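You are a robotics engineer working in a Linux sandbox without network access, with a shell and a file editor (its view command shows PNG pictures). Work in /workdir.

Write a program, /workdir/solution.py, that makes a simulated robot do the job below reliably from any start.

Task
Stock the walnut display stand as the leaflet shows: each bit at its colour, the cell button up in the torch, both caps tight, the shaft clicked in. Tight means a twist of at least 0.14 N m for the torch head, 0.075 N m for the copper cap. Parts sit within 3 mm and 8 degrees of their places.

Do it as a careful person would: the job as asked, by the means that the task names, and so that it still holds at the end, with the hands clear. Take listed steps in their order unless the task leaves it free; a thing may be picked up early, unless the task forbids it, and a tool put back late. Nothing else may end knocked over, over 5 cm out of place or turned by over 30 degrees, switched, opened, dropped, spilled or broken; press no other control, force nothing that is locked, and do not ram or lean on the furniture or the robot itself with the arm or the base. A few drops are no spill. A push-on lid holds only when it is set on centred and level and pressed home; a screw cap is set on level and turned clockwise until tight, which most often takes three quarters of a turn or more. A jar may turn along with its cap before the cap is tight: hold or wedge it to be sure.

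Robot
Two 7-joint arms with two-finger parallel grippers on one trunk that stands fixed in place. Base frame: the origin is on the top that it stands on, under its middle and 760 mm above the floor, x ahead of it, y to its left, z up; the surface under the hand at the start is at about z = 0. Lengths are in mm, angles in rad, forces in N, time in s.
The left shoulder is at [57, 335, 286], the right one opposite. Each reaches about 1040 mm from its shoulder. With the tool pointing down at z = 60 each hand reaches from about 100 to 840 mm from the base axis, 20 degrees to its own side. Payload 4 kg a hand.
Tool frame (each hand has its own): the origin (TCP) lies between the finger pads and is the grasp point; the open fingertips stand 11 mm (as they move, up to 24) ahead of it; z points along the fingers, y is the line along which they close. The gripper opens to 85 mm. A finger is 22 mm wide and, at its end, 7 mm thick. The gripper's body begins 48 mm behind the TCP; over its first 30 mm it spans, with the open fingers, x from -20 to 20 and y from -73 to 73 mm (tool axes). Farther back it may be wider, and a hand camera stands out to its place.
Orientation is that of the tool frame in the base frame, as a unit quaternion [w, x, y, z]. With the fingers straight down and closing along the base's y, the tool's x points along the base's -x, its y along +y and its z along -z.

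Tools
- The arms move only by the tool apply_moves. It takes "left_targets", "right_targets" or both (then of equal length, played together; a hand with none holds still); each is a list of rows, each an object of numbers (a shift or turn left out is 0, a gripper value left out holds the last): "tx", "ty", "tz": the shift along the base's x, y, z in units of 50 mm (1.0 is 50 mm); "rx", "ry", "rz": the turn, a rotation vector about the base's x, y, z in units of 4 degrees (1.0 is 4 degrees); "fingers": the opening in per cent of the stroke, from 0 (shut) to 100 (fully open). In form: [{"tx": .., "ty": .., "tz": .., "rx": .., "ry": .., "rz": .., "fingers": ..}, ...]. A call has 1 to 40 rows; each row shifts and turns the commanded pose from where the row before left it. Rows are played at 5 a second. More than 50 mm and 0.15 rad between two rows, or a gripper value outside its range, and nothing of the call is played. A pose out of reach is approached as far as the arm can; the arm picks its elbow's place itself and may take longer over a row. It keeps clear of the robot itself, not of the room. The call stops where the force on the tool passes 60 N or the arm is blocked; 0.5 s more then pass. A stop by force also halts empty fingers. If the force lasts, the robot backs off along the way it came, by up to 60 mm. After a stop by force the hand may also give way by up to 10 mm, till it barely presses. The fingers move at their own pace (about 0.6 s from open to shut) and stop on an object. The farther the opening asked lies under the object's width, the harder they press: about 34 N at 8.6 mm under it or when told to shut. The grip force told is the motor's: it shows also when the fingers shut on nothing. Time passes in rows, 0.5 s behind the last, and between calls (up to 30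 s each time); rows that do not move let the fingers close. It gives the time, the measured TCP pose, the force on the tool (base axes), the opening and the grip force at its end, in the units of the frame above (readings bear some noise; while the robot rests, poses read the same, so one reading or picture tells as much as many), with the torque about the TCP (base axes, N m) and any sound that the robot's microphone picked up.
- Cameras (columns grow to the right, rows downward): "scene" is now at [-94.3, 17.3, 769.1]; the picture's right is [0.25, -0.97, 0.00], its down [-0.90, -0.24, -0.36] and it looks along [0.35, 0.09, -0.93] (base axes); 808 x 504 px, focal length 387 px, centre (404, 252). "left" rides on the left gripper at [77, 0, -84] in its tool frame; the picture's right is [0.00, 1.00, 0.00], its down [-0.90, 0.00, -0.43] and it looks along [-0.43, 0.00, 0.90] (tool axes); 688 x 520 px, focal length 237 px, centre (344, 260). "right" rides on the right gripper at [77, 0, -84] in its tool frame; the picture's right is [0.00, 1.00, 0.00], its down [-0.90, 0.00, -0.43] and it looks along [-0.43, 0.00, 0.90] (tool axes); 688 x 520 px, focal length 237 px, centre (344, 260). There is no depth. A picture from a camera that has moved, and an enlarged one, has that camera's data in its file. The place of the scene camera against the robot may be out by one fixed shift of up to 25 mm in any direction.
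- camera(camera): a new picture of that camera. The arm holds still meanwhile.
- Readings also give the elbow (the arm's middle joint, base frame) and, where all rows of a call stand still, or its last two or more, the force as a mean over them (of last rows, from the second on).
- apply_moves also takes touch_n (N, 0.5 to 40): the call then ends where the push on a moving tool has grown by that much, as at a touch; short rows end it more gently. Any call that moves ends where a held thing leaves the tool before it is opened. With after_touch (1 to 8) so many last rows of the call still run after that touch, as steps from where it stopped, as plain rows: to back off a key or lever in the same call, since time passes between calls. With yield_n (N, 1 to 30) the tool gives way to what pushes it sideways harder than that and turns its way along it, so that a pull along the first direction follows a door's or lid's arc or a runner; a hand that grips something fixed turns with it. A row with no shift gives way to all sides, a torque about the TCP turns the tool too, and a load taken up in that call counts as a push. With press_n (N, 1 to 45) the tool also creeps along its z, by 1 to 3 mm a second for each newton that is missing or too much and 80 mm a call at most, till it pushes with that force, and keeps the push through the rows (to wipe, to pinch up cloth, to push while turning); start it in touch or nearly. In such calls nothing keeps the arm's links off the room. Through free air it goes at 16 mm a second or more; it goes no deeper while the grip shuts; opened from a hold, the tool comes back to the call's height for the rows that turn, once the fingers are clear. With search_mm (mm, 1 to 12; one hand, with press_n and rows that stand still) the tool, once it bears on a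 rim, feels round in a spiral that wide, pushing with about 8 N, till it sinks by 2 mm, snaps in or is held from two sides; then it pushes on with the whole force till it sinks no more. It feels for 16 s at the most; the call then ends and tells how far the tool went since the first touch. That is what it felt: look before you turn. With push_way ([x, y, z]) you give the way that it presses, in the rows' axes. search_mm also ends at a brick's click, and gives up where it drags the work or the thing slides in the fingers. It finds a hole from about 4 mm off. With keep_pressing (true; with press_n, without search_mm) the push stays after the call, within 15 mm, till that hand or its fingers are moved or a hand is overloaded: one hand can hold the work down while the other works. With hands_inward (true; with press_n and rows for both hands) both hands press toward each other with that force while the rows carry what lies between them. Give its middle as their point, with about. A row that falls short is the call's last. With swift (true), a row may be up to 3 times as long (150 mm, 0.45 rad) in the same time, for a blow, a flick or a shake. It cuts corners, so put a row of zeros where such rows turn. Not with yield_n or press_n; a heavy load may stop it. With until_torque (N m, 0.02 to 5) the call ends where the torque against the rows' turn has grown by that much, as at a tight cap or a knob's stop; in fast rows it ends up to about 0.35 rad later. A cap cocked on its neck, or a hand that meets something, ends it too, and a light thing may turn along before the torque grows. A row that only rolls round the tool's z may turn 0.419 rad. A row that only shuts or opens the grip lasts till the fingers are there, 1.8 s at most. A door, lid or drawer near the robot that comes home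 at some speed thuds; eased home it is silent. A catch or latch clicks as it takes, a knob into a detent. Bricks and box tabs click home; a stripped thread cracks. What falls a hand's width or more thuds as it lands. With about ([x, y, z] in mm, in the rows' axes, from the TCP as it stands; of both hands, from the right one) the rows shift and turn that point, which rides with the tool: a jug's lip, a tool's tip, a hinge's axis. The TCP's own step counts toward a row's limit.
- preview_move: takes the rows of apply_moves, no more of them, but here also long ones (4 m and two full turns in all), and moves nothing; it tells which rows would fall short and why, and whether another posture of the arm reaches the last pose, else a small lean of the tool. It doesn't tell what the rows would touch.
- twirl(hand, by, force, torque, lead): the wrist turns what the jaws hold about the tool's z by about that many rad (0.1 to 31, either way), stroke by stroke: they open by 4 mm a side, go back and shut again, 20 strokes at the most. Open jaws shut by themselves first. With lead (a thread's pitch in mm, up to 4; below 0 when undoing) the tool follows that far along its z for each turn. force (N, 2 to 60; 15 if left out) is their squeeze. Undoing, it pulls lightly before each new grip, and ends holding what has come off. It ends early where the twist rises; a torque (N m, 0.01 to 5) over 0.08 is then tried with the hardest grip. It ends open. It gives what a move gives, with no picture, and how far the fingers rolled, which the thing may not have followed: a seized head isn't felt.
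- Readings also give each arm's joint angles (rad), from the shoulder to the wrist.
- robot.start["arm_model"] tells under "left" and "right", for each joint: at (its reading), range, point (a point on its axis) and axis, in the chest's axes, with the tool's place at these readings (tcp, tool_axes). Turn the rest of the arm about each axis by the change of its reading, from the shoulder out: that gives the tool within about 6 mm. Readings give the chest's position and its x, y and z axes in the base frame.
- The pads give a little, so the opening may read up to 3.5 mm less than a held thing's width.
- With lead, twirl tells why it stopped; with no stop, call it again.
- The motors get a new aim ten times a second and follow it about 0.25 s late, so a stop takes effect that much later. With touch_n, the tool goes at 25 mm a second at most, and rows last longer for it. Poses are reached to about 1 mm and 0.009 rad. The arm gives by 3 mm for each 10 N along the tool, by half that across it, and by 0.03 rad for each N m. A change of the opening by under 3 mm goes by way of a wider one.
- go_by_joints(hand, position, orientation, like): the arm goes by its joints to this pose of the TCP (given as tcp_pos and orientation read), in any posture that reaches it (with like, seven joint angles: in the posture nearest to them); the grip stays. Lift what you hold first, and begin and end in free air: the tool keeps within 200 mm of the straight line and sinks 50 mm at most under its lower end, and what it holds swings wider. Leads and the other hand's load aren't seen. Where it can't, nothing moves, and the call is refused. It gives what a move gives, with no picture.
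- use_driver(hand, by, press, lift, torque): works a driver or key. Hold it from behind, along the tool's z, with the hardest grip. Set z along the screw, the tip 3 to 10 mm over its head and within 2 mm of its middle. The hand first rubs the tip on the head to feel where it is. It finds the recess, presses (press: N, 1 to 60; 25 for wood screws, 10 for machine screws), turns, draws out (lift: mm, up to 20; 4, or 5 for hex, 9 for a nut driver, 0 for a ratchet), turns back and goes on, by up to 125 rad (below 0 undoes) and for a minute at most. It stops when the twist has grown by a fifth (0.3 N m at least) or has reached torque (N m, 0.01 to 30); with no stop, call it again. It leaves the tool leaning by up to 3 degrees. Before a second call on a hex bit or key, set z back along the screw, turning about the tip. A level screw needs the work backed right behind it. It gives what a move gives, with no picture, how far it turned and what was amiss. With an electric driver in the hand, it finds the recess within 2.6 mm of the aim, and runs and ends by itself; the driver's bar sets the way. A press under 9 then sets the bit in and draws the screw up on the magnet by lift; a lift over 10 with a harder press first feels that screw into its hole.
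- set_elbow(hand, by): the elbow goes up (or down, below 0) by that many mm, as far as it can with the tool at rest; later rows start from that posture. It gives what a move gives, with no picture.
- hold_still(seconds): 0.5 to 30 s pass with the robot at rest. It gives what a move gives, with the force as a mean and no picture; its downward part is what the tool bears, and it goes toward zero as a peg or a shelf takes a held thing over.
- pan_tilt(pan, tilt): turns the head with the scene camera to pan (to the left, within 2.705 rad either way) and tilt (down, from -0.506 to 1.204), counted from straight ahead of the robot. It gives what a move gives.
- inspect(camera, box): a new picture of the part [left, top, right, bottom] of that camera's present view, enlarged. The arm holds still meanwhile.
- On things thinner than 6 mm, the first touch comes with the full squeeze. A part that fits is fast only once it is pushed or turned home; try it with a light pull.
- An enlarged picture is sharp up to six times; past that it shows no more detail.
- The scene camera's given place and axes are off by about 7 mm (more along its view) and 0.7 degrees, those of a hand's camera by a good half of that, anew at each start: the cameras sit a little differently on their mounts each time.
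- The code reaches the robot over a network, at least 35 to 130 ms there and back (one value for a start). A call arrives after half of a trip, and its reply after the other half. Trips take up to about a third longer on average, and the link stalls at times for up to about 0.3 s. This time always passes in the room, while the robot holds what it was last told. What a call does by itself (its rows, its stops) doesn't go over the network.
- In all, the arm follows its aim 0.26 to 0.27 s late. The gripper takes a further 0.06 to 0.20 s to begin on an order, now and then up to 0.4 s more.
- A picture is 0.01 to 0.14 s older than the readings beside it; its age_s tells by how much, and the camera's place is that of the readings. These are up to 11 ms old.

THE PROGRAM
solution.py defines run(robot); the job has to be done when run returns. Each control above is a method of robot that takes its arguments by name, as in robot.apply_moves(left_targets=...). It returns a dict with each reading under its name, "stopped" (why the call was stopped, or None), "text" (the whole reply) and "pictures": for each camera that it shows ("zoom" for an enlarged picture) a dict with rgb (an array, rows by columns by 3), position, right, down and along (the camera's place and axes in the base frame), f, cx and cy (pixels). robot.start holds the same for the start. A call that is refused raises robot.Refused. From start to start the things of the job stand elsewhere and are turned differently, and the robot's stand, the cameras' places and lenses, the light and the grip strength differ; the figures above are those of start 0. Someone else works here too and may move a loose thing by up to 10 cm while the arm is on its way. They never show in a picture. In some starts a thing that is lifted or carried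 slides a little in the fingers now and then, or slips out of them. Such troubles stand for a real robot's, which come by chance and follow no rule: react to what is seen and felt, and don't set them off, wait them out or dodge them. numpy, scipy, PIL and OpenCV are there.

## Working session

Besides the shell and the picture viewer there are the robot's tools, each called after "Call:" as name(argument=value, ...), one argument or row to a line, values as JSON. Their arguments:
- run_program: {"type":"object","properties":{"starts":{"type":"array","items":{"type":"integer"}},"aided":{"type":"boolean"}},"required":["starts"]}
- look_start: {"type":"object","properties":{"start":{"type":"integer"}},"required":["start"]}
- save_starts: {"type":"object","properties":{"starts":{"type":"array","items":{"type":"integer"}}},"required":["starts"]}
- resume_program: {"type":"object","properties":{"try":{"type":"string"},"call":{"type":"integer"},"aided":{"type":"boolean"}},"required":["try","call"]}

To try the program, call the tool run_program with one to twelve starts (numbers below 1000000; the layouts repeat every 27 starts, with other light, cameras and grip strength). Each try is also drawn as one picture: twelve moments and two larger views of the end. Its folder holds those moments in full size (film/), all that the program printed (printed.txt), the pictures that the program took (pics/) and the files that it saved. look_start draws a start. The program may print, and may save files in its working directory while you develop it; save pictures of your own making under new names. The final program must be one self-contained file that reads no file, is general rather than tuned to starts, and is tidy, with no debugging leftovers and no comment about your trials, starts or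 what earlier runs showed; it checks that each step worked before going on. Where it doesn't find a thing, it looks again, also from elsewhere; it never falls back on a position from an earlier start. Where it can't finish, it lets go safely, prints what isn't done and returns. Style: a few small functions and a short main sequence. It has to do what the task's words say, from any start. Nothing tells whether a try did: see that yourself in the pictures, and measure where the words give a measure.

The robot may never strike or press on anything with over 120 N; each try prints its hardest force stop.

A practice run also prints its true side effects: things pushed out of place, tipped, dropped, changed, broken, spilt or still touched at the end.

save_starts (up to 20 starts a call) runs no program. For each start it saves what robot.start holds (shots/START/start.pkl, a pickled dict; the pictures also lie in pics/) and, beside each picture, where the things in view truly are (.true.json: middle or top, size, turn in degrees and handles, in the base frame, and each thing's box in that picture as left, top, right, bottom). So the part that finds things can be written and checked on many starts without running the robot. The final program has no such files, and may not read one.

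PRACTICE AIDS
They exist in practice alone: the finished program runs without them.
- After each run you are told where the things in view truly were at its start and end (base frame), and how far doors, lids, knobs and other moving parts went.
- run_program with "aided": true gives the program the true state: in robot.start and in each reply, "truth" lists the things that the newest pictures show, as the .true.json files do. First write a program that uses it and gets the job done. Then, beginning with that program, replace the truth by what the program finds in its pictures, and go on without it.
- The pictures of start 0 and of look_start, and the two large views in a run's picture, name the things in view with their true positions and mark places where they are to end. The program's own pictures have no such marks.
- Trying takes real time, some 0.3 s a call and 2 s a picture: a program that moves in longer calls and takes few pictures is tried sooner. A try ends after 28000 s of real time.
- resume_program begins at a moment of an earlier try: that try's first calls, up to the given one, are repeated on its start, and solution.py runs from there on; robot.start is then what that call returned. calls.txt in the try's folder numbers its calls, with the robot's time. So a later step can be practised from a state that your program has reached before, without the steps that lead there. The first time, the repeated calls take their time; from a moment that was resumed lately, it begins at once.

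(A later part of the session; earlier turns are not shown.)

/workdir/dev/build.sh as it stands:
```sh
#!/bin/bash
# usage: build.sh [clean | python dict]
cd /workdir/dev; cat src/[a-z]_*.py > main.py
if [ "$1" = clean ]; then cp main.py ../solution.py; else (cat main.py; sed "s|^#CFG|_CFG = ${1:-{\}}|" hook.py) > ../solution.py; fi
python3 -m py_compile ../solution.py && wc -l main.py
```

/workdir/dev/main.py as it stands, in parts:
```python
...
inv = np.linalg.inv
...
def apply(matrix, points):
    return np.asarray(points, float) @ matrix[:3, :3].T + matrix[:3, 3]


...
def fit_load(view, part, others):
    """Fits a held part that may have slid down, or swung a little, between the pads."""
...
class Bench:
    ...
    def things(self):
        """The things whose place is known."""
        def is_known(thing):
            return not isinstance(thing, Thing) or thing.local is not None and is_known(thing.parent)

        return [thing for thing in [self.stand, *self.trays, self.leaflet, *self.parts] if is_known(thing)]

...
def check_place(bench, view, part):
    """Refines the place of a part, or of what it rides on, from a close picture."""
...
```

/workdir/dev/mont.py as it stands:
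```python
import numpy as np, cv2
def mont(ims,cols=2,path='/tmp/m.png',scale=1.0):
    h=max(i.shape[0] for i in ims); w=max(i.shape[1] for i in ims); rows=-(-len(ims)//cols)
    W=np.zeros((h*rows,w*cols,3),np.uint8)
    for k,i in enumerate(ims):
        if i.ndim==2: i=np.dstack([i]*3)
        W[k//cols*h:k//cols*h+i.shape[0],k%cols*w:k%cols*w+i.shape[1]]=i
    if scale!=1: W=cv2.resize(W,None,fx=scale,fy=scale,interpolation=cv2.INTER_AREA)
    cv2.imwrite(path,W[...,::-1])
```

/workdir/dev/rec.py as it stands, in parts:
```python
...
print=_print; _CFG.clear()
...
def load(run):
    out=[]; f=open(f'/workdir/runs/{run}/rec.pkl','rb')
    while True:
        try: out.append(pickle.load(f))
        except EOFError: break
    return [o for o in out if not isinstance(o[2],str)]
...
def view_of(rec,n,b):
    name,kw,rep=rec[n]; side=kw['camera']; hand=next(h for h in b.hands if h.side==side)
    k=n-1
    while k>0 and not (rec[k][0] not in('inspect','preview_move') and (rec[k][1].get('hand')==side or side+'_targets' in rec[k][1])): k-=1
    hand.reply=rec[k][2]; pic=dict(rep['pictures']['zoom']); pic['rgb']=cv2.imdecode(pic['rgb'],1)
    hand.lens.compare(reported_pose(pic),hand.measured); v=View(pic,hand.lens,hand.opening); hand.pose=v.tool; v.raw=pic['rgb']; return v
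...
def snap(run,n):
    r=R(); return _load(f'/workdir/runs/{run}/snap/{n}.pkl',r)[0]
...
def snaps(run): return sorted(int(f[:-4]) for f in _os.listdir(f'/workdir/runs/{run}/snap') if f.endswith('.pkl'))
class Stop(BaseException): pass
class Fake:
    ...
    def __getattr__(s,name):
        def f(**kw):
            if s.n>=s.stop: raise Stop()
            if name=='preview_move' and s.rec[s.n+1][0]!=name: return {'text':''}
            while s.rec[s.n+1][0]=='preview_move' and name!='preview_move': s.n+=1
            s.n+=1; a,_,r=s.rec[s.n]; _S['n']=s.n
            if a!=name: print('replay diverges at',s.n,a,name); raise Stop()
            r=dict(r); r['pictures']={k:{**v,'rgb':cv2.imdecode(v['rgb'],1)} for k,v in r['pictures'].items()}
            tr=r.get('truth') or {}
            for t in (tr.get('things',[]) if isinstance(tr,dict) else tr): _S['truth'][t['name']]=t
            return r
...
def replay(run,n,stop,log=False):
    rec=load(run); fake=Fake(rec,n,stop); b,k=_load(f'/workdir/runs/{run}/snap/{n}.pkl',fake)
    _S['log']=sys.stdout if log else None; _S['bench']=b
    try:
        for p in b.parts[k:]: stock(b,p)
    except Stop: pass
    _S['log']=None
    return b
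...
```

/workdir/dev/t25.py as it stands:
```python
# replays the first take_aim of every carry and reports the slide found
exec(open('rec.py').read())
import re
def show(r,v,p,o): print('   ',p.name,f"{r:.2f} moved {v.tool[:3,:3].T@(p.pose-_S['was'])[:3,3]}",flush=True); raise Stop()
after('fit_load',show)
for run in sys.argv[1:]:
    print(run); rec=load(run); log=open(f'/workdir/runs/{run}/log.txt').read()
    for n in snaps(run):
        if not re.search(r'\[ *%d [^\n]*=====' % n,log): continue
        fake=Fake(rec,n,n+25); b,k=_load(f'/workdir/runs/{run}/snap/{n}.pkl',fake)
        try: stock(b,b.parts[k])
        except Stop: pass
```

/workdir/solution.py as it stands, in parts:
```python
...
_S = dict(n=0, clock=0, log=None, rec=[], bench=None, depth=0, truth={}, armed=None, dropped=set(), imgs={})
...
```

```bash
cd /workdir/dev; python3 - <<'E'
s=open('rec.py').read()
s=s.replace("""            s.n+=1; a,_,r=s.rec[s.n]; _S['n']=s.n
            if a!=name: print('replay diverges at',s.n,a,name); raise Stop()
""","""            moves=('apply_moves','go_by_joints','twirl')
            if name=='inspect':
                while s.rec[s.n+1][0]!='inspect':
                    s.n+=1; a,k,r=s.rec[s.n]
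                    for h in _S['bench'].hands if a in moves else ():
                        if k.get('hand')==h.side or h.side+'_targets' in k: h.reply=r; h.aim=h.pose=h.measured
            if name in moves and s.rec[s.n+1][0]=='inspect': return next(r for a,_,r in s.rec[s.n::-1] if a in moves)
            s.n+=1; a,_,r=s.rec[s.n]; _S['n']=s.n
""")
open('rec.py','w').write(s)
s=open('t25.py').read()
s=s.replace("        try: stock","        _S['bench']=b\n        try: stock")
open('t25.py','w').write(s)
E
(timeout 570 python3 t25.py 020_start55 020_start61 > /tmp/a.txt 2>&1 &  timeout 570 python3 t25.py 020_start63 020_start65 > /tmp/b.txt 2>&1; wait); cat /tmp/a.txt /tmp/b.txt
```

```text
020_start55
torch barrel: the torch barrel could not be put back
torch barrel: the right hand cannot get there
torch barrel: the right hand cannot get there
torch barrel: the right hand cannot get there
torch barrel: the right hand cannot get there
torch barrel: the right hand cannot get there
torch barrel: the right hand cannot get there
torch barrel: the right hand cannot get there
torch barrel: the right hand cannot get there
torch barrel: the right hand cannot get there
torch barrel: the right hand cannot get there
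torch barrel: the right hand cannot get there
driver handle: the driver handle could not be put back
driver handle: the left hand cannot get there
driver handle: the left hand cannot get there
driver handle: the left hand cannot get there
driver handle: the left hand cannot get there
driver handle: the left hand cannot get there
driver handle: the left hand cannot get there
driver handle: the left hand cannot get there
driver handle: the left hand cannot get there
driver handle: the left hand cannot get there
driver handle: the left hand cannot get there
driver handle: the left hand cannot get there
copper capsule: the copper capsule could not be put back
copper capsule: the left hand cannot get there
copper capsule: the left hand cannot get there
copper capsule: the left hand cannot get there
copper capsule: the left hand cannot get there
copper capsule: the left hand cannot get there
copper capsule: the left hand cannot get there
copper capsule: the left hand cannot get there
copper capsule: the left hand cannot get there
copper capsule: the left hand cannot get there
copper capsule: the left hand cannot get there
copper capsule: the left hand cannot get there
cell: the cell could not be put back
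cell: the left hand cannot get there
cell: the left hand cannot get there
cell: the left hand cannot get there
cell: the left hand cannot get there
cell: the left hand cannot get there
cell: the left hand cannot get there
cell: the left hand cannot get there
cell: the left hand cannot get there
cell: the left hand cannot get there
cell: the left hand cannot get there
cell: the left hand cannot get there
copper cap: the copper cap could not be put back
copper cap: the left hand cannot get there
copper cap: the left hand cannot get there
copper cap: the left hand cannot get there
copper cap: the left hand cannot get there
copper cap: the left hand cannot get there
copper cap: the left hand cannot get there
copper cap: the left hand cannot get there
copper cap: the left hand cannot get there
copper cap: the left hand cannot get there
copper cap: the left hand cannot get there
copper cap: the left hand cannot get there
torch head: the torch head is not where it was
extension shaft: the extension shaft could not be put back
extension shaft: the left hand cannot get there
extension shaft: the left hand cannot get there
extension shaft: the left hand cannot get there
extension shaft: the left hand cannot get there
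extension shaft: the left hand cannot get there
extension shaft: the left hand cannot get there
extension shaft: the left hand cannot get there
extension shaft: the left hand cannot get there
extension shaft: the left hand cannot get there
extension shaft: the left hand cannot get there
extension shaft: the left hand cannot get there
pen: the pen could not be put back
pen: the right hand cannot get there
pen: the right hand cannot get there
pen: the right hand cannot get there
pen: the right hand cannot get there
pen: the right hand cannot get there
pen: the right hand cannot get there
pen: the right hand cannot get there
pen: the right hand cannot get there
pen: the right hand cannot get there
pen: the right hand cannot get there
pen: the right hand cannot get there
020_start61
torch barrel: the torch barrel could not be put back
torch barrel: the right hand cannot get there
torch barrel: the right hand cannot get there
torch barrel: the right hand cannot get there
torch barrel: the right hand cannot get there
torch barrel: the right hand cannot get there
torch barrel: the right hand cannot get there
torch barrel: the right hand cannot get there
torch barrel: the right hand cannot get there
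torch barrel: the right hand cannot get there
torch barrel: the right hand cannot get there
torch barrel: the right hand cannot get there
driver handle: the driver handle could not be put back
driver handle: the left hand cannot get there
driver handle: the left hand cannot get there
driver handle: the left hand cannot get there
driver handle: the left hand cannot get there
driver handle: the left hand cannot get there
driver handle: the left hand cannot get there
driver handle: the left hand cannot get there
driver handle: the left hand cannot get there
driver handle: the left hand cannot get there
driver handle: the left hand cannot get there
driver handle: the left hand cannot get there
copper capsule: the copper capsule could not be put back
copper capsule: the right hand cannot get there
copper capsule: the right hand cannot get there
copper capsule: the right hand cannot get there
copper capsule: the right hand cannot get there
copper capsule: the right hand cannot get there
copper capsule: the right hand cannot get there
copper capsule: the right hand cannot get there
copper capsule: the right hand cannot get there
copper capsule: the right hand cannot get there
copper capsule: the right hand cannot get there
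copper capsule: the right hand cannot get there
cell: the cell could not be put back
cell: the right hand cannot get there
cell: the right hand cannot get there
cell: the right hand cannot get there
cell: the right hand cannot get there
cell: the right hand cannot get there
cell: the right hand cannot get there
cell: the right hand cannot get there
cell: the right hand cannot get there
cell: the right hand cannot get there
cell: the right hand cannot get there
cell: the right hand cannot get there
copper cap: the copper cap could not be put back
copper cap: the right hand cannot get there
copper cap: the right hand cannot get there
copper cap: the right hand cannot get there
copper cap: the right hand cannot get there
copper cap: the right hand cannot get there
copper cap: the right hand cannot get there
copper cap: the right hand cannot get there
copper cap: the right hand cannot get there
copper cap: the right hand cannot get there
copper cap: the right hand cannot get there
copper cap: the right hand cannot get there
torch head: the torch head could not be put back
torch head: the right hand cannot get there
torch head: the right hand cannot get there
torch head: the right hand cannot get there
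torch head: the right hand cannot get there
torch head: the right hand cannot get there
torch head: the right hand cannot get there
torch head: the right hand cannot get there
torch head: the right hand cannot get there
torch head: the right hand cannot get there
torch head: the right hand cannot get there
torch head: the right hand cannot get there
extension shaft: the extension shaft could not be put back
extension shaft: the right hand cannot get there
extension shaft: the right hand cannot get there
extension shaft: the right hand cannot get there
extension shaft: the right hand cannot get there
extension shaft: the right hand cannot get there
extension shaft: the right hand cannot get there
extension shaft: the right hand cannot get there
extension shaft: the right hand cannot get there
extension shaft: the right hand cannot get there
extension shaft: the right hand cannot get there
extension shaft: the right hand cannot get there
pen: the pen could not be put back
pen: the right hand cannot get there
pen: the right hand cannot get there
pen: the right hand cannot get there
pen: the right hand cannot get there
pen: the right hand cannot get there
pen: the right hand cannot get there
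pen: the right hand cannot get there
pen: the right hand cannot get there
pen: the right hand cannot get there
pen: the right hand cannot get there
pen: the right hand cannot get there
pry bar: the pry bar could not be put back
pry bar: the right hand cannot get there
pry bar: the right hand cannot get there
pry bar: the right hand cannot get there
pry bar: the right hand cannot get there
pry bar: the right hand cannot get there
pry bar: the right hand cannot get there
pry bar: the right hand cannot get there
pry bar: the right hand cannot get there
pry bar: the right hand cannot get there
pry bar: the right hand cannot get there
pry bar: the right hand cannot get there
bit rail: the bit rail could not be put back
bit rail: the right hand cannot get there
bit rail: the right hand cannot get there
bit rail: the right hand cannot get there
bit rail: the right hand cannot get there
bit rail: the right hand cannot get there
bit rail: the right hand cannot get there
bit rail: the right hand cannot get there
bit rail: the right hand cannot get there
bit rail: the right hand cannot get there
bit rail: the right hand cannot get there
bit rail: the right hand cannot get there
red bit: the red bit could not be put back
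red bit: the left hand cannot get there
red bit: the left hand cannot get there
red bit: the left hand cannot get there
red bit: the left hand cannot get there
red bit: the left hand cannot get there
red bit: the left hand cannot get there
red bit: the left hand cannot get there
red bit: the left hand cannot get there
red bit: the left hand cannot get there
red bit: the left hand cannot get there
red bit: the left hand cannot get there
orange bit: the orange bit could not be put back
orange bit: the left hand cannot get there
orange bit: the left hand cannot get there
orange bit: the left hand cannot get there
orange bit: the left hand cannot get there
orange bit: the left hand cannot get there
orange bit: the left hand cannot get there
orange bit: the left hand cannot get there
orange bit: the left hand cannot get there
orange bit: the left hand cannot get there
orange bit: the left hand cannot get there
orange bit: the left hand cannot get there
yellow bit: the yellow bit could not be put back
yellow bit: the left hand cannot get there
yellow bit: the left hand cannot get there
yellow bit: the left hand cannot get there
yellow bit: the left hand cannot get there
yellow bit: the left hand cannot get there
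yellow bit: the left hand cannot get there
yellow bit: the left hand cannot get there
yellow bit: the left hand cannot get there
yellow bit: the left hand cannot get there
yellow bit: the left hand cannot get there
yellow bit: the left hand cannot get there
green bit: the green bit could not be put back
green bit: the left hand cannot get there
green bit: the left hand cannot get there
green bit: the left hand cannot get there
green bit: the left hand cannot get there
green bit: the left hand cannot get there
green bit: the left hand cannot get there
green bit: the left hand cannot get there
green bit: the left hand cannot get there
green bit: the left hand cannot get there
green bit: the left hand cannot get there
green bit: the left hand cannot get there
blue bit: the blue bit could not be put back
blue bit: the right hand cannot get there
blue bit: the right hand cannot get there
blue bit: the right hand cannot get there
blue bit: the right hand cannot get there
blue bit: the right hand cannot get there
blue bit: the right hand cannot get there
blue bit: the right hand cannot get there
blue bit: the right hand cannot get there
blue bit: the right hand cannot get there
blue bit: the right hand cannot get there
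blue bit: the right hand cannot get there
white bit: the white bit could not be put back
white bit: the right hand cannot get there
white bit: the right hand cannot get there
white bit: the right hand cannot get there
white bit: the right hand cannot get there
white bit: the right hand cannot get there
white bit: the right hand cannot get there
white bit: the right hand cannot get there
white bit: the right hand cannot get there
white bit: the right hand cannot get there
white bit: the right hand cannot get there
white bit: the right hand cannot get there
compass: the compass could not be put back
compass: the left hand cannot get there
compass: the left hand cannot get there
compass: the left hand cannot get there
compass: the left hand cannot get there
compass: the left hand cannot get there
compass: the left hand cannot get there
compass: the left hand cannot get there
compass: the left hand cannot get there
compass: the left hand cannot get there
compass: the left hand cannot get there
compass: the left hand cannot get there
token: the token could not be put back
token: the left hand cannot get there
token: the left hand cannot get there
token: the left hand cannot get there
token: the left hand cannot get there
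token: the left hand cannot get there
token: the left hand cannot get there
token: the left hand cannot get there
token: the left hand cannot get there
token: the left hand cannot get there
token: the left hand cannot get there
token: the left hand cannot get there
020_start63
torch barrel: the torch barrel could not be put back
torch barrel: the right hand cannot get there
torch barrel: the right hand cannot get there
torch barrel: the right hand cannot get there
torch barrel: the right hand cannot get there
torch barrel: the right hand cannot get there
torch barrel: the right hand cannot get there
torch barrel: the right hand cannot get there
torch barrel: the right hand cannot get there
torch barrel: the right hand cannot get there
torch barrel: the right hand cannot get there
torch barrel: the right hand cannot get there
driver handle: the driver handle was missed by the fingers
copper capsule: the copper capsule could not be put back
copper capsule: the left hand cannot get there
copper capsule: the left hand cannot get there
copper capsule: the left hand cannot get there
copper capsule: the left hand cannot get there
copper capsule: the left hand cannot get there
copper capsule: the left hand cannot get there
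copper capsule: the left hand cannot get there
copper capsule: the left hand cannot get there
copper capsule: the left hand cannot get there
copper capsule: the left hand cannot get there
copper capsule: the left hand cannot get there
cell: the cell could not be put back
cell: the right hand cannot get there
cell: the right hand cannot get there
cell: the right hand cannot get there
cell: the right hand cannot get there
cell: the right hand cannot get there
cell: the right hand cannot get there
cell: the right hand cannot get there
cell: the right hand cannot get there
cell: the right hand cannot get there
cell: the right hand cannot get there
cell: the right hand cannot get there
copper cap: the copper cap could not be put back
copper cap: the right hand cannot get there
copper cap: the right hand cannot get there
copper cap: the right hand cannot get there
copper cap: the right hand cannot get there
copper cap: the right hand cannot get there
copper cap: the right hand cannot get there
< truncated lines 349-365 >
...there
extension shaft: the extension shaft could not be put back
extension shaft: the right hand cannot get there
extension shaft: the right hand cannot get there
extension shaft: the right hand cannot get there
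extension shaft: the right hand cannot get there
extension shaft: the right hand cannot get there
extension shaft: the right hand cannot get there
extension shaft: the right hand cannot get there
extension shaft: the right hand cannot get there
extension shaft: the right hand cannot get there
extension shaft: the right hand cannot get there
extension shaft: the right hand cannot get there
pen: the pen could not be put back
pen: the right hand cannot get there
pen: the right hand cannot get there
pen: the right hand cannot get there
pen: the right hand cannot get there
pen: the right hand cannot get there
pen: the right hand cannot get there
pen: the right hand cannot get there
pen: the right hand cannot get there
pen: the right hand cannot get there
pen: the right hand cannot get there
pen: the right hand cannot get there
pry bar: the pry bar could not be put back
pry bar: the right hand cannot get there
pry bar: the right hand cannot get there
pry bar: the right hand cannot get there
pry bar: the right hand cannot get there
pry bar: the right hand cannot get there
pry bar: the right hand cannot get there
pry bar: the right hand cannot get there
pry bar: the right hand cannot get there
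pry bar: the right hand cannot get there
pry bar: the right hand cannot get there
pry bar: the right hand cannot get there
bit rail: the bit rail could not be put back
bit rail: the right hand cannot get there
bit rail: the right hand cannot get there
bit rail: the right hand cannot get there
bit rail: the right hand cannot get there
bit rail: the right hand cannot get there
bit rail: the right hand cannot get there
bit rail: the right hand cannot get there
bit rail: the right hand cannot get there
bit rail: the right hand cannot get there
bit rail: the right hand cannot get there
bit rail: the right hand cannot get there
red bit: the red bit could not be put back
red bit: the left hand cannot get there
red bit: the left hand cannot get there
red bit: the left hand cannot get there
red bit: the left hand cannot get there
red bit: the left hand cannot get there
red bit: the left hand cannot get there
red bit: the left hand cannot get there
red bit: the left hand cannot get there
red bit: the left hand cannot get there
red bit: the left hand cannot get there
red bit: the left hand cannot get there
orange bit: the orange bit could not be put back
orange bit: the left hand cannot get there
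orange bit: the left hand cannot get there
orange bit: the left hand cannot get there
orange bit: the left hand cannot get there
orange bit: the left hand cannot get there
orange bit: the left hand cannot get there
orange bit: the left hand cannot get there
orange bit: the left hand cannot get there
orange bit: the left hand cannot get there
orange bit: the left hand cannot get there
orange bit: the left hand cannot get there
yellow bit: the yellow bit could not be put back
yellow bit: the left hand cannot get there
yellow bit: the left hand cannot get there
yellow bit: the left hand cannot get there
yellow bit: the left hand cannot get there
yellow bit: the left hand cannot get there
yellow bit: the left hand cannot get there
yellow bit: the left hand cannot get there
yellow bit: the left hand cannot get there
yellow bit: the left hand cannot get there
yellow bit: the left hand cannot get there
yellow bit: the left hand cannot get there
green bit: the green bit could not be put back
green bit: the left hand cannot get there
green bit: the left hand cannot get there
green bit: the left hand cannot get there
green bit: the left hand cannot get there
green bit: the left hand cannot get there
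green bit: the left hand cannot get there
green bit: the left hand cannot get there
green bit: the left hand cannot get there
green bit: the left hand cannot get there
green bit: the left hand cannot get there
green bit: the left hand cannot get there
blue bit: the blue bit could not be put back
blue bit: the left hand cannot get there
blue bit: the left hand cannot get there
blue bit: the left hand cannot get there
blue bit: the left hand cannot get there
blue bit: the left hand cannot get there
blue bit: the left hand cannot get there
blue bit: the left hand cannot get there
blue bit: the left hand cannot get there
blue bit: the left hand cannot get there
blue bit: the left hand cannot get there
blue bit: the left hand cannot get there
white bit: the white bit could not be put back
white bit: the left hand cannot get there
white bit: the left hand cannot get there
white bit: the left hand cannot get there
white bit: the left hand cannot get there
white bit: the left hand cannot get there
white bit: the left hand cannot get there
white bit: the left hand cannot get there
white bit: the left hand cannot get there
white bit: the left hand cannot get there
white bit: the left hand cannot get there
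white bit: the left hand cannot get there
compass: the compass could not be put back
compass: the left hand cannot get there
compass: the left hand cannot get there
compass: the left hand cannot get there
compass: the left hand cannot get there
compass: the left hand cannot get there
compass: the left hand cannot get there
compass: the left hand cannot get there
compass: the left hand cannot get there
compass: the left hand cannot get there
compass: the left hand cannot get there
compass: the left hand cannot get there
token: the token could not be put back
token: the left hand cannot get there
token: the left hand cannot get there
token: the left hand cannot get there
token: the left hand cannot get there
token: the left hand cannot get there
token: the left hand cannot get there
token: the left hand cannot get there
token: the left hand cannot get there
token: the left hand cannot get there
token: the left hand cannot get there
token: the left hand cannot get there
020_start65
torch barrel: the torch barrel could not be put back
torch barrel: the right hand cannot get there
torch barrel: the right hand cannot get there
torch barrel: the right hand cannot get there
torch barrel: the right hand cannot get there
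torch barrel: the right hand cannot get there
torch barrel: the right hand cannot get there
torch barrel: the right hand cannot get there
torch barrel: the right hand cannot get there
torch barrel: the right hand cannot get there
torch barrel: the right hand cannot get there
torch barrel: the right hand cannot get there
driver handle: the driver handle could not be put back
driver handle: the left hand cannot get there
driver handle: the left hand cannot get there
driver handle: the left hand cannot get there
driver handle: the left hand cannot get there
driver handle: the left hand cannot get there
driver handle: the left hand cannot get there
driver handle: the left hand cannot get there
driver handle: the left hand cannot get there
driver handle: the left hand cannot get there
driver handle: the left hand cannot get there
driver handle: the left hand cannot get there
copper capsule: the left hand cannot get there
copper capsule: the left hand cannot get there
copper capsule: the left hand cannot get there
copper capsule: the left hand cannot get there
copper capsule: the left hand cannot get there
copper capsule: the left hand cannot get there
copper capsule: the left hand cannot get there
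copper capsule: the left hand cannot get there
copper capsule: the left hand cannot get there
copper capsule: the left hand cannot get there
copper capsule: the left hand cannot get there
copper capsule: the left hand cannot get there
cell: the cell could not be put back
cell: the right hand cannot get there
cell: the right hand cannot get there
cell: the right hand cannot get there
cell: the right hand cannot get there
cell: the right hand cannot get there
cell: the right hand cannot get there
cell: the right hand cannot get there
cell: the right hand cannot get there
cell: the right hand cannot get there
cell: the right hand cannot get there
cell: the right hand cannot get there
copper cap: the copper cap could not be put back
copper cap: the left hand cannot get there
copper cap: the left hand cannot get there
copper cap: the left hand cannot get there
copper cap: the left hand cannot get there
copper cap: the left hand cannot get there
copper cap: the left hand cannot get there
copper cap: the left hand cannot get there
copper cap: the left hand cannot get there
copper cap: the left hand cannot get there
copper cap: the left hand cannot get there
copper cap: the left hand cannot get there
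torch head: the torch head could not be put back
torch head: the left hand cannot get there
torch head: the left hand cannot get there
torch head: the left hand cannot get there
torch head: the left hand cannot get there
torch head: the left hand cannot get there
torch head: the left hand cannot get there
torch head: the left hand cannot get there
torch head: the left hand cannot get there
torch head: the left hand cannot get there
torch head: the left hand cannot get there
torch head: the left hand cannot get there
extension shaft: the extension shaft could not be put back
extension shaft: the left hand cannot get there
extension shaft: the left hand cannot get there
extension shaft: the left hand cannot get there
extension shaft: the left hand cannot get there
extension shaft: the left hand cannot get there
extension shaft: the left hand cannot get there
extension shaft: the left hand cannot get there
extension shaft: the left hand cannot get there
extension shaft: the left hand cannot get there
extension shaft: the left hand cannot get there
extension shaft: the left hand cannot get there
pen: the pen could not be put back
pen: the left hand cannot get there
pen: the left hand cannot get there
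pen: the left hand cannot get there
pen: the left hand cannot get there
pen: the left hand cannot get there
pen: the left hand cannot get there
pen: the left hand cannot get there
pen: the left hand cannot get there
pen: the left hand cannot get there
pen: the left hand cannot get there
pen: the left hand cannot get there
pry bar: the pry bar could not be put back
pry bar: the left hand cannot get there
pry bar: the left hand cannot get there
pry bar: the left hand cannot get there
pry bar: the left hand cannot get there
pry bar: the left hand cannot get there
pry bar: the left hand cannot get there
pry bar: the left hand cannot get there
pry bar: the left hand cannot get there
pry bar: the left hand cannot get there
pry bar: the left hand cannot get there
pry bar: the left hand cannot get there
bit rail: the bit rail could not be put back
bit rail: the right hand cannot get there
bit rail: the right hand cannot get there
bit rail: the right hand cannot get there
bit rail: the right hand cannot get there
bit rail: the right hand cannot get there
bit rail: the right hand cannot get there
bit rail: the right hand cannot get there
bit rail: the right hand cannot get there
bit rail: the right hand cannot get there
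bit rail: the right hand cannot get there
bit rail: the right hand cannot get there
red bit: the right hand cannot get there
red bit: the right hand cannot get there
red bit: the right hand cannot get there
red bit: the right hand cannot get there
red bit: the right hand cannot get there
red bit: the right hand cannot get there
red bit: the right hand cannot get there
red bit: the right hand cannot get there
red bit: the right hand cannot get there
red bit: the right hand cannot get there
red bit: the right hand cannot get there
red bit: the right hand cannot get there
orange bit: the orange bit could not be put back
orange bit: the left hand cannot get there
orange bit: the left hand cannot get there
orange bit: the left hand cannot get there
orange bit: the left hand cannot get there
orange bit: the left hand cannot get there
orange bit: the left hand cannot get there
orange bit: the left hand cannot get there
orange bit: the left hand cannot get there
orange bit: the left hand cannot get there
orange bit: the left hand cannot get there
orange bit: the left hand cannot get there
yellow bit: the yellow bit could not be put back
yellow bit: the right hand cannot get there
yellow bit: the right hand cannot get there
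yellow bit: the right hand cannot get there
yellow bit: the right hand cannot get there
yellow bit: the right hand cannot get there
yellow bit: the right hand cannot get there
yellow bit: the right hand cannot get there
yellow bit: the right hand cannot get there
yellow bit: the right hand cannot get there
yellow bit: the right hand cannot get there
yellow bit: the right hand cannot get there
green bit: the green bit could not be put back
green bit: the right hand cannot get there
green bit: the right hand cannot get there
green bit: the right hand cannot get there
green bit: the right hand cannot get there
green bit: the right hand cannot get there
green bit: the right hand cannot get there
green bit: the right hand cannot get there
green bit: the right hand cannot get there
green bit: the right hand cannot get there
green bit: the right hand cannot get there
green bit: the right hand cannot get there
blue bit: the blue bit could not be put back
blue bit: the right hand cannot get there
blue bit: the right hand cannot get there
blue bit: the right hand cannot get there
blue bit: the right hand cannot get there
blue bit: the right hand cannot get there
blue bit: the right hand cannot get there
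blue bit: the right hand cannot get there
blue bit: the right hand cannot get there
blue bit: the right hand cannot get there
blue bit: the right hand cannot get there
blue bit: the right hand cannot get there
white bit: the white bit could not be put back
white bit: the right hand cannot get there
white bit: the right hand cannot get there
white bit: the right hand cannot get there
white bit: the right hand cannot get there
white bit: the right hand cannot get there
white bit: the right hand cannot get there
white bit: the right hand cannot get there
white bit: the right hand cannot get there
white bit: the right hand cannot get there
white bit: the right hand cannot get there
white bit: the right hand cannot get there
compass: the compass could not be put back
compass: the left hand cannot get there
compass: the left hand cannot get there
compass: the left hand cannot get there
compass: the left hand cannot get there
compass: the left hand cannot get there
compass: the left hand cannot get there
compass: the left hand cannot get there
compass: the left hand cannot get there
compass: the left hand cannot get there
compass: the left hand cannot get there
compass: the left hand cannot get there
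token: the left hand cannot get there
token: the left hand cannot get there
token: the left hand cannot get there
token: the left hand cannot get there
token: the left hand cannot get there
```

```bash
cd /workdir/dev; cat > t25.py <<'E'
# replays the first take_aim of every carry and reports the slide found
exec(open('rec.py').read())
import re
for run in sys.argv[1:]:
    rec=load(run); log=open(f'/workdir/runs/{run}/log.txt').read(); out=[]; seen=set()
    for m in re.finditer(r'\[ *(\d+) [^\n]*fit_load ([a-z ]+) \d',log):
        if m[2] in seen: continue
        seen.add(m[2]); n=int(m[1]); b=snap(run,max(s for s in snaps(run) if s<n)); p=next(q for q in b.parts if q.name==m[2])
        if p.local is None: continue
        h=next(h for h in b.hands if h.side==rec[n][1]['camera'])
        g=max(k for k in range(n) if rec[k][0]=='apply_moves' and [r.get('fingers') for r in rec[k][1].get(h.side+'_targets',[])]==[0])
        i=max(k for k in range(g) if rec[k][0]=='inspect')
        try: check_place(b,view_of(rec,i,b),p)
        except Mishap: continue
        h.reply=rec[g][2]; loc=inv(h.measured)@p.pose; loc[1,3]-=apply(loc,p.centre)[1]; v=view_of(rec,n,b); p.parent,p.local=h,loc
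        was=p.pose; r=fit_load(v,p,b.things()); out.append(f"{p.name.split()[-1]} {r:.2f} {(p.pose-was)[2,3]:.1f}")
    print(run,' | '.join(out),flush=True)
E
(timeout 570 python3 t25.py 020_start55 020_start61 019_start0 > /tmp/a.txt 2>&1 &  timeout 570 python3 t25.py 020_start63 020_start65 019_start5 > /tmp/b.txt 2>&1; wait); cat /tmp/a.txt /tmp/b.txt | cut -c1-600 | head -20
```

```text
020_start55 barrel 0.56 -20.5 | handle 0.48 0.4 | capsule 0.41 -0.1 | cell 0.68 -0.1 | cap 0.56 0.0 | shaft 0.45 -0.0 | pen 0.39 0.0
020_start61 barrel 0.58 0.1 | handle 0.43 0.1 | capsule 0.42 -0.1 | cell 0.53 0.1 | cap 0.43 0.1 | head 0.56 -0.5 | shaft 0.47 -0.0 | pen 0.61 0.0 | bar 0.42 -0.0 | rail 0.62 -0.2 | bit 0.40 -0.2 | bit 0.54 -0.1 | bit 0.47 -0.1 | bit 0.35 -0.1 | bit 0.37 0.0 | bit 0.31 0.0 | compass 0.50 -0.3 | token 0.45 -0.0
019_start0 capsule 0.37 0.1 | cell 0.61 0.0 | cap 0.30 0.3
020_start63 barrel 0.57 0.0 | capsule 0.44 -0.1 | cell 0.63 -0.1 | cap 0.35 0.1 | head 0.53 -0.4 | shaft 0.47 0.0 | pen 0.56 0.1 | bar 0.41 0.0 | rail 0.63 -0.0 | bit 0.53 0.1 | bit 0.52 0.1 | bit 0.53 0.2 | bit 0.53 0.1 | bit 0.42 0.2 | bit 0.52 0.1 | compass 0.55 0.1 | token 0.47 0.0
020_start65 barrel 0.55 -13.8 | handle 0.60 1.8 | capsule 0.48 -0.0 | cell 0.69 -0.0 | cap 0.56 -0.1 | head 0.61 -0.5 | shaft 0.57 0.0 | pen 0.68 -0.1 | bar 0.48 -0.0 | rail 0.36 -1.2 | bit 0.37 0.0 | bit 0.63 0.4 | bit 0.36 0.0 | bit 0.47 0.0 | bit 0.36 -2.8 | bit 0.42 0.0 | compass 0.53 -0.0
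019_start5 barrel 0.60 0.2 | handle 0.60 -0.0 | cell 0.54 0.0
```

```bash
cd /workdir/dev; cp -r src bak/src022; ./build.sh "{'maxbad':8}"
```

```text
1970 main.py
```

Call:
run_program(
  starts=[73,70,75,71,78,66,77,79],
)

```text
start 73: the program ran to its end; ended at 1030 s after 500 calls; force stops 0; side effects: none; picture: runs/023_start73/film.png
truly, at the start (base frame, mm): walnut display stand middle [213.0, -57.0, 16.0], turned -82.0 degrees; torch barrel middle [272.0, -255.0, 41.0], turned -89.0 degrees; driver handle middle [324.0, 204.0, 39.0], turned 128.0 degrees; copper capsule middle [426.0, -352.0, 26.0], turned 145.0 degrees; pocket pen middle [259.0, -327.0, 65.0], turned -89.0 degrees; mini pry bar middle [280.0, -355.0, 55.0], turned -89.0 degrees; purple cell middle [275.0, -295.0, 38.0], turned -89.0 degrees; bit rail middle [150.0, 170.0, 27.0], turned -90.0 degrees; long red bit middle [191.0, 171.0, 30.0], turned -90.0 degrees; long orange bit middle [230.0, 129.0, 30.0], turned -90.0 degrees; long yellow bit middle [229.0, 213.0, 30.0], turned -90.0 degrees; long green bit middle [191.0, 213.0, 30.0], turned -90.0 degrees; long blue bit middle [229.0, 171.0, 30.0], turned -90.0 degrees; long white bit middle [192.0, 129.0, 30.0], turned -90.0 degrees; brass compass middle [160.0, -273.0, 28.0], turned -89.0 degrees; brass token middle [159.0, -343.0, 23.0], turned -89.0 degrees
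truly, at the end (base frame, mm): walnut display stand middle [213.0, -57.0, 16.0], turned -82.0 degrees; torch barrel middle [226.0, 48.0, 46.0], turned -84.0 degrees; driver handle middle [234.0, -3.0, 49.0], turned 98.0 degrees; copper capsule middle [240.0, -53.0, 36.0], turned 92.0 degrees; pocket pen middle [248.0, -100.0, 70.0], turned -37.0 degrees; mini pry bar middle [254.0, -153.0, 60.0], turned -82.0 degrees; purple cell middle [226.0, 48.0, 48.0], turned -59.0 degrees; bit rail middle [179.0, -7.0, 34.0], turned -82.0 degrees; long red bit middle [174.0, 45.0, 54.0], turned -83.0 degrees; long orange bit middle [178.0, 25.0, 54.0], turned -127.0 degrees; long yellow bit middle [180.0, 4.0, 54.0], turned -52.0 degrees; long green bit middle [183.0, -17.0, 54.0], turned -143.0 degrees; long blue bit middle [186.0, -38.0, 54.0], turned -157.0 degrees; long white bit middle [189.0, -58.0, 54.0], turned -142.0 degrees; brass compass middle [193.0, -108.0, 35.0], turned -82.0 degrees; brass token middle [200.0, -163.0, 40.0], turned -83.0 degrees
996s token: the right hand cannot get there
1029s The stand is stocked.

start 70: the program ran to its end; ended at 1189 s after 547 calls; force stops 0; side effects: none; picture: runs/023_start70/film.png
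truly, at the start (base frame, mm): walnut display stand middle [231.0, 24.0, 16.0], turned -92.0 degrees; torch barrel middle [279.0, -155.0, 41.0], turned -90.0 degrees; driver handle middle [408.0, 295.0, 39.0], turned -13.0 degrees; copper capsule middle [131.0, -364.0, 26.0], turned -55.0 degrees; pocket pen middle [265.0, -227.0, 65.0], turned -90.0 degrees; mini pry bar middle [285.0, -255.0, 55.0], turned -90.0 degrees; purple cell middle [443.0, -214.0, 33.0], turned 72.0 degrees; bit rail middle [160.0, 261.0, 27.0], turned -90.0 degrees; long red bit middle [201.0, 261.0, 30.0], turned -90.0 degrees; long orange bit middle [239.0, 219.0, 30.0], turned -90.0 degrees; long yellow bit middle [239.0, 303.0, 30.0], turned -90.0 degrees; long green bit middle [201.0, 303.0, 30.0], turned -90.0 degrees; long blue bit middle [239.0, 261.0, 30.0], turned -90.0 degrees; long white bit middle [201.0, 219.0, 30.0], turned -90.0 degrees; brass compass middle [167.0, -171.0, 28.0], turned -90.0 degrees; brass token middle [165.0, -242.0, 23.0], turned -90.0 degrees
truly, at the end (base frame, mm): walnut display stand middle [231.0, 24.0, 16.0], turned -92.0 degrees; torch barrel middle [263.0, 124.0, 46.0], turned -95.0 degrees; driver handle middle [261.0, 72.0, 49.0], turned 87.0 degrees; copper capsule middle [259.0, 22.0, 36.0], turned -159.0 degrees; pocket pen middle [257.0, -28.0, 70.0], turned -93.0 degrees; mini pry bar middle [254.0, -78.0, 60.0], turned -92.0 degrees; bit rail middle [206.0, 78.0, 34.0], turned -92.0 degrees; long red bit middle [210.0, 131.0, 54.0], turned -108.0 degrees; long orange bit middle [209.0, 110.0, 54.0], turned -138.0 degrees; long yellow bit middle [209.0, 89.0, 54.0], turned -122.0 degrees; long green bit middle [208.0, 68.0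, 54.0], turned -123.0 degrees; long blue bit middle [207.0, 47.0, 54.0], turned -92.0 degrees; long white bit middle [207.0, 26.0, 54.0], turned -92.0 degrees; brass compass middle [201.0, -23.0, 35.0], turned -92.0 degrees; brass token middle [200.0, -79.0, 40.0], turned -92.0 degrees; torch head middle [263.0, 124.0, 89.0], turned -80.0 degrees
296s copper capsule: the copper capsule was missed by the fingers
390s copper capsule: the copper capsule was missed by the fingers
1189s The stand is stocked.

start 75: the program ran to its end; ended at 1346 s after 556 calls; force stops 0; side effects: gs blue is still touched; picture: runs/023_start75/film.png
truly, at the start (base frame, mm): walnut display stand middle [183.0, 34.0, 16.0], turned -69.0 degrees; torch barrel middle [279.0, -155.0, 41.0], turned -90.0 degrees; driver handle middle [324.0, 310.0, 39.0], turned -104.0 degrees; copper capsule middle [103.0, -270.0, 9.0], turned 100.0 degrees; pocket pen middle [265.0, -227.0, 65.0], turned -90.0 degrees; mini pry bar middle [285.0, -255.0, 55.0], turned -90.0 degrees; purple cell middle [452.0, -195.0, 33.0], turned 86.0 degrees; bit rail middle [150.0, 283.0, 27.0], turned -91.0 degrees; long red bit middle [191.0, 282.0, 30.0], turned -91.0 degrees; long orange bit middle [229.0, 240.0, 30.0], turned -91.0 degrees; long yellow bit middle [230.0, 324.0, 30.0], turned -91.0 degrees; long green bit middle [192.0, 324.0, 30.0], turned -91.0 degrees; long blue bit middle [229.0, 282.0, 30.0], turned -91.0 degrees; long white bit middle [191.0, 240.0, 30.0], turned -91.0 degrees; brass compass middle [167.0, -171.0, 28.0], turned -90.0 degrees; brass token middle [165.0, -242.0, 23.0], turned -90.0 degrees
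truly, at the end (base frame, mm): walnut display stand middle [183.0, 34.0, 16.0], turned -69.0 degrees; driver handle middle [191.0, 91.0, 49.0], turned 171.0 degrees; bit rail middle [139.0, 74.0, 34.0], turned -69.0 degrees; long red bit middle [123.0, 124.0, 54.0], turned -24.0 degrees; long orange bit middle [131.0, 104.0, 54.0], turned 155.0 degrees; long yellow bit middle [138.0, 84.0, 54.0], turned -53.0 degrees; long blue bit middle [164.0, 286.0, 241.0], turned -87.0 degrees; long white bit middle [191.0, 241.0, 30.0], turned -91.0 degrees; brass compass middle [167.0, -171.0, 28.0], turned -90.0 degrees; torch head middle [173.0, 139.0, 89.0], turned -86.0 degrees; extension shaft middle [191.0, 91.0, 104.0], turned -69.0 degrees; grey foam insert middle [213.0, 283.0, 10.0], turned -91.0 degrees; steel parts dish middle [310.0, 455.0, 21.0], turned -90.0 degrees; tip-end screw middle [251.0, 667.0, 25.0], turned -93.0 degrees; vernier calliper middle [169.0, 502.0, 3.0], turned -90.0 degrees; calliper slide middle [181.0, 549.0, 4.0], slid to -0.0 (shut 0.0, open 100.0)
truly, parts that move: calliper slide slides from 0 (shut) to 100 (open) mm: -0 at the start, -0 to -0 on the way, -0 at the end
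133s Not seen so far: copper capsule
486s copper capsule: the right hand cannot get there
546s copper capsule: the right hand cannot get there
607s copper capsule: the copper capsule was missed by the fingers
Refused('row 1 steps farther than a row can; nothing moved')

start 71: the program ran to its end; ended at 263 s after 131 calls; force stops 0; side effects: none; picture: runs/023_start71/film.png
truly, at the start (base frame, mm): walnut display stand middle [227.0, 69.0, 16.0], turned -85.0 degrees; torch barrel middle [279.0, -105.0, 41.0], turned -90.0 degrees; driver handle middle [398.0, 360.0, 39.0], turned 100.0 degrees; copper capsule middle [374.0, -214.0, 26.0], turned -153.0 degrees; pocket pen middle [265.0, -177.0, 65.0], turned -90.0 degrees; mini pry bar middle [285.0, -205.0, 55.0], turned -90.0 degrees; purple cell middle [281.0, -145.0, 38.0], turned -90.0 degrees; bit rail middle [165.0, 334.0, 27.0], turned -91.0 degrees; long red bit middle [206.0, 333.0, 30.0], turned -91.0 degrees; long orange bit middle [243.0, 291.0, 30.0], turned -91.0 degrees; long yellow bit middle [244.0, 375.0, 30.0], turned -91.0 degrees; long green bit middle [206.0, 375.0, 30.0], turned -91.0 degrees; long blue bit middle [244.0, 333.0, 30.0], turned -91.0 degrees; long white bit middle [205.0, 291.0, 30.0], turned -91.0 degrees; brass compass middle [167.0, -121.0, 28.0], turned -90.0 degrees; brass token middle [165.0, -192.0, 23.0], turned -90.0 degrees
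truly, at the end (base frame, mm): walnut display stand middle [227.0, 69.0, 16.0], turned -85.0 degrees; torch barrel middle [279.0, -105.0, 41.0], turned -90.0 degrees; driver handle middle [398.0, 360.0, 39.0], turned 100.0 degrees; copper capsule middle [374.0, -214.0, 26.0], turned -153.0 degrees; pocket pen middle [265.0, -177.0, 65.0], turned -90.0 degrees; mini pry bar middle [285.0, -205.0, 55.0], turned -90.0 degrees; purple cell middle [281.0, -145.0, 38.0], turned -90.0 degrees; bit rail middle [165.0, 334.0, 27.0], turned -91.0 degrees; long red bit middle [206.0, 333.0, 30.0], turned -91.0 degrees; long orange bit middle [243.0, 291.0, 30.0], turned -91.0 degrees; long yellow bit middle [244.0, 375.0, 30.0], turned -91.0 degrees; long green bit middle [206.0, 375.0, 30.0], turned -91.0 degrees; long blue bit middle [244.0, 333.0, 30.0], turned -91.0 degrees; long white bit middle [205.0, 291.0, 30.0], turned -91.0 degrees; brass compass middle [167.0, -121.0, 28.0], turned -90.0 degrees; brass token middle [165.0, -192.0, 23.0], turned -90.0 degrees
254s the stand cannot be made out
263s Not done: torch barrel, driver handle, copper capsule, cell, copper cap, torch head, extension shaft, pen, pry bar, bit rail, red bit, orange bit, yellow bit, green bit, blue bit, white bit, compass, token

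start 78: the program ran to its end; ended at 1086 s after 488 calls; force stops 0; side effects: none; picture: runs/023_start78/film.png
truly, at the start (base frame, mm): walnut display stand middle [158.0, 90.0, 16.0], turned 73.0 degrees; torch barrel middle [284.0, 15.0, 36.0], turned -66.0 degrees; driver handle middle [440.0, 373.0, 39.0], turned -177.0 degrees; copper capsule middle [219.0, -201.0, 31.0], turned -90.0 degrees; pocket pen middle [265.0, -177.0, 65.0], turned -90.0 degrees; mini pry bar middle [285.0, -205.0, 55.0], turned -90.0 degrees; purple cell middle [359.0, -157.0, 33.0], turned 81.0 degrees; bit rail middle [160.0, 325.0, 27.0], turned -90.0 degrees; long red bit middle [201.0, 325.0, 30.0], turned -90.0 degrees; long orange bit middle [239.0, 283.0, 30.0], turned -90.0 degrees; long yellow bit middle [239.0, 367.0, 30.0], turned -90.0 degrees; long green bit middle [201.0, 367.0, 30.0], turned -90.0 degrees; long blue bit middle [239.0, 325.0, 30.0], turned -90.0 degrees; long white bit middle [201.0, 283.0, 30.0], turned -90.0 degrees; brass compass middle [167.0, -121.0, 28.0], turned -90.0 degrees; brass token middle [165.0, -192.0, 23.0], turned -90.0 degrees
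truly, at the end (base frame, mm): walnut display stand middle [158.0, 90.0, 16.0], turned 73.0 degrees; torch barrel middle [101.0, 1.0, 46.0], turned 129.0 degrees; driver handle middle [116.0, 51.0, 49.0], turned -48.0 degrees; copper capsule middle [131.0, 99.0, 36.0], turned -51.0 degrees; bit rail middle [168.0, 30.0, 34.0], turned 73.0 degrees; long red bit middle [150.0, -20.0, 54.0], turned -62.0 degrees; long orange bit middle [156.0, 0.0, 54.0], turned -152.0 degrees; long yellow bit middle [162.0, 20.0, 54.0], turned 42.0 degrees; long green bit middle [169.0, 41.0, 54.0], turned 58.0 degrees; long blue bit middle [175.0, 60.0, 54.0], turned -47.0 degrees; long white bit middle [181.0, 80.0, 54.0], turned -62.0 degrees; brass compass middle [199.0, 128.0, 35.0], turned 74.0 degrees; brass token middle [173.0, -159.0, 21.0], turned -52.0 degrees; torch head middle [101.0, 1.0, 89.0], turned -82.0 degrees; extension shaft middle [116.0, 51.0, 104.0], turned -47.0 degrees; copper cap middle [131.0, 99.0, 63.0], turned -36.0 degrees
TypeError("'NoneType' object is not subscriptable")

start 66: the program ran to its end; ended at 1057 s after 506 calls; force stops 0; side effects: none; picture: runs/023_start66/film.png
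truly, at the start (base frame, mm): walnut display stand middle [190.0, 35.0, 16.0], turned -98.0 degrees; torch barrel middle [387.0, -211.0, 36.0], turned 4.0 degrees; driver handle middle [397.0, 327.0, 39.0], turned 121.0 degrees; copper capsule middle [351.0, -256.0, 26.0], turned -32.0 degrees; pocket pen middle [265.0, -227.0, 65.0], turned -90.0 degrees; mini pry bar middle [285.0, -255.0, 55.0], turned -90.0 degrees; purple cell middle [300.0, -109.0, 33.0], turned -172.0 degrees; bit rail middle [146.0, 282.0, 27.0], turned -87.0 degrees; long red bit middle [187.0, 284.0, 30.0], turned -87.0 degrees; long orange bit middle [227.0, 244.0, 30.0], turned -87.0 degrees; long yellow bit middle [223.0, 328.0, 30.0], turned -87.0 degrees; long green bit middle [185.0, 326.0, 30.0], turned -87.0 degrees; long blue bit middle [225.0, 286.0, 30.0], turned -87.0 degrees; long white bit middle [189.0, 242.0, 30.0], turned -87.0 degrees; brass compass middle [167.0, -171.0, 28.0], turned -90.0 degrees; brass token middle [165.0, -242.0, 23.0], turned -90.0 degrees
truly, at the end (base frame, mm): walnut display stand middle [190.0, 35.0, 16.0], turned -98.0 degrees; torch barrel middle [232.0, 132.0, 46.0], turned 20.0 degrees; driver handle middle [225.0, 81.0, 49.0], turned 22.0 degrees; copper capsule middle [217.0, 31.0, 36.0], turned 78.0 degrees; pocket pen middle [210.0, -16.0, 70.0], turned -53.0 degrees; mini pry bar middle [204.0, -68.0, 60.0], turned -98.0 degrees; bit rail middle [172.0, 93.0, 34.0], turned -98.0 degrees; long red bit middle [182.0, 145.0, 54.0], turned -53.0 degrees; long orange bit middle [175.0, 103.0, 54.0], turned -83.0 degrees; long yellow bit middle [179.0, 124.0, 54.0], turned -84.0 degrees; long green bit middle [172.0, 82.0, 54.0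], turned -158.0 degrees; long blue bit middle [170.0, 61.0, 54.0], turned -98.0 degrees; long white bit middle [167.0, 41.0, 54.0], turned -98.0 degrees; brass compass middle [157.0, -9.0, 35.0], turned -98.0 degrees; brass token middle [149.0, -64.0, 40.0], turned -98.0 degrees; torch head middle [232.0, 132.0, 89.0], turned -160.0 degrees
1056s The stand is stocked.

start 77: the program ran to its end; ended at 909 s after 435 calls; force stops 0; side effects: none; picture: runs/023_start77/film.png
truly, at the start (base frame, mm): walnut display stand middle [190.0, -13.0, 16.0], turned 68.0 degrees; torch barrel middle [329.0, -205.0, 41.0], turned -90.0 degrees; driver handle middle [333.0, 257.0, 44.0], turned -90.0 degrees; copper capsule middle [269.0, -301.0, 31.0], turned -90.0 degrees; pocket pen middle [315.0, -277.0, 65.0], turned -90.0 degrees; mini pry bar middle [335.0, -305.0, 55.0], turned -90.0 degrees; purple cell middle [368.0, -236.0, 33.0], turned 95.0 degrees; bit rail middle [210.0, 225.0, 27.0], turned -90.0 degrees; long red bit middle [251.0, 225.0, 30.0], turned -90.0 degrees; long orange bit middle [289.0, 183.0, 30.0], turned -90.0 degrees; long yellow bit middle [289.0, 267.0, 30.0], turned -90.0 degrees; long green bit middle [251.0, 267.0, 30.0], turned -90.0 degrees; long blue bit middle [289.0, 225.0, 30.0], turned -90.0 degrees; long white bit middle [251.0, 183.0, 30.0], turned -90.0 degrees; brass compass middle [217.0, -221.0, 28.0], turned -90.0 degrees; brass token middle [215.0, -292.0, 23.0], turned -90.0 degrees
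truly, at the end (base frame, mm): walnut display stand middle [190.0, -13.0, 16.0], turned 68.0 degrees; torch barrel middle [126.0, -97.0, 46.0], turned -115.0 degrees; driver handle middle [145.0, -50.0, 49.0], turned -112.0 degrees; copper capsule middle [164.0, -3.0, 36.0], turned -58.0 degrees; pocket pen middle [182.0, 41.0, 70.0], turned -37.0 degrees; mini pry bar middle [204.0, 89.0, 60.0], turned 68.0 degrees; purple cell middle [126.0, -97.0, 48.0], turned 57.0 degrees; bit rail middle [195.0, -73.0, 34.0], turned 68.0 degrees; long red bit middle [173.0, -121.0, 54.0], turned -112.0 degrees; long orange bit middle [181.0, -101.0, 54.0], turned 37.0 degrees; long yellow bit middle [189.0, -81.0, 54.0], turned 38.0 degrees; long green bit middle [197.0, -62.0, 54.0], turned 128.0 degrees; long blue bit middle [205.0, -43.0, 54.0], turned -111.0 degrees; long white bit middle [212.0, -24.0, 54.0], turned -112.0 degrees; brass compass middle [234.0, 20.0, 35.0], turned 68.0 degrees; brass token middle [255.0, 72.0, 40.0], turned 68.0 degrees
756s green bit: the right hand cannot get there
909s The stand is stocked.

start 79: the program ran to its end; ended at 1302 s after 662 calls; force stops 0; side effects: none; picture: runs/023_start79/film.png
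truly, at the start (base frame, mm): walnut display stand middle [237.0, 134.0, 16.0], turned -107.0 degrees; torch barrel middle [390.0, -117.0, 36.0], turned 64.0 degrees; driver handle middle [459.0, 437.0, 39.0], turned -23.0 degrees; copper capsule middle [184.0, -192.0, 26.0], turned -19.0 degrees; pocket pen middle [315.0, -127.0, 65.0], turned -90.0 degrees; mini pry bar middle [335.0, -155.0, 55.0], turned -90.0 degrees; purple cell middle [434.0, -99.0, 33.0], turned 25.0 degrees; bit rail middle [193.0, 387.0, 27.0], turned -90.0 degrees; long red bit middle [234.0, 387.0, 30.0], turned -90.0 degrees; long orange bit middle [271.0, 344.0, 30.0], turned -90.0 degrees; long yellow bit middle [272.0, 428.0, 30.0], turned -90.0 degrees; long green bit middle [234.0, 429.0, 30.0], turned -90.0 degrees; long blue bit middle [272.0, 386.0, 30.0], turned -90.0 degrees; long white bit middle [233.0, 345.0, 30.0], turned -90.0 degrees; brass compass middle [217.0, -71.0, 28.0], turned -90.0 degrees; brass token middle [215.0, -142.0, 23.0], turned -90.0 degrees
truly, at the end (base frame, mm): walnut display stand middle [237.0, 134.0, 16.0], turned -107.0 degrees; torch barrel middle [294.0, 223.0, 46.0], turned 71.0 degrees; driver handle middle [278.0, 174.0, 49.0], turned -107.0 degrees; copper capsule middle [264.0, 125.0, 36.0], turned 68.0 degrees; pocket pen middle [250.0, 80.0, 70.0], turned -90.0 degrees; mini pry bar middle [236.0, 30.0, 60.0], turned -107.0 degrees; bit rail middle [226.0, 194.0, 34.0], turned -107.0 degrees; long red bit middle [244.0, 244.0, 54.0], turned -135.0 degrees; long orange bit middle [238.0, 223.0, 54.0], turned 116.0 degrees; long yellow bit middle [232.0, 204.0, 54.0], turned 178.0 degrees; long green bit middle [226.0, 183.0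, 54.0], turned -167.0 degrees; long blue bit middle [219.0, 163.0, 54.0], turned 133.0 degrees; long white bit middle [214.0, 143.0, 54.0], turned 117.0 degrees; brass compass middle [197.0, 95.0, 35.0], turned -107.0 degrees; brass token middle [181.0, 42.0, 40.0], turned -107.0 degrees; torch head middle [294.0, 223.0, 89.0], turned -110.0 degrees
238s copper capsule: the copper capsule slipped out of the fingers
321s copper capsule: the left hand cannot get there
365s copper capsule: the copper capsule was missed by the fingers
514s copper capsule: the copper capsule does not go in
572s copper cap: the copper cap was missed by the fingers
984s bit rail: the bit rail slipped out of the fingers
1302s The stand is stocked.
```

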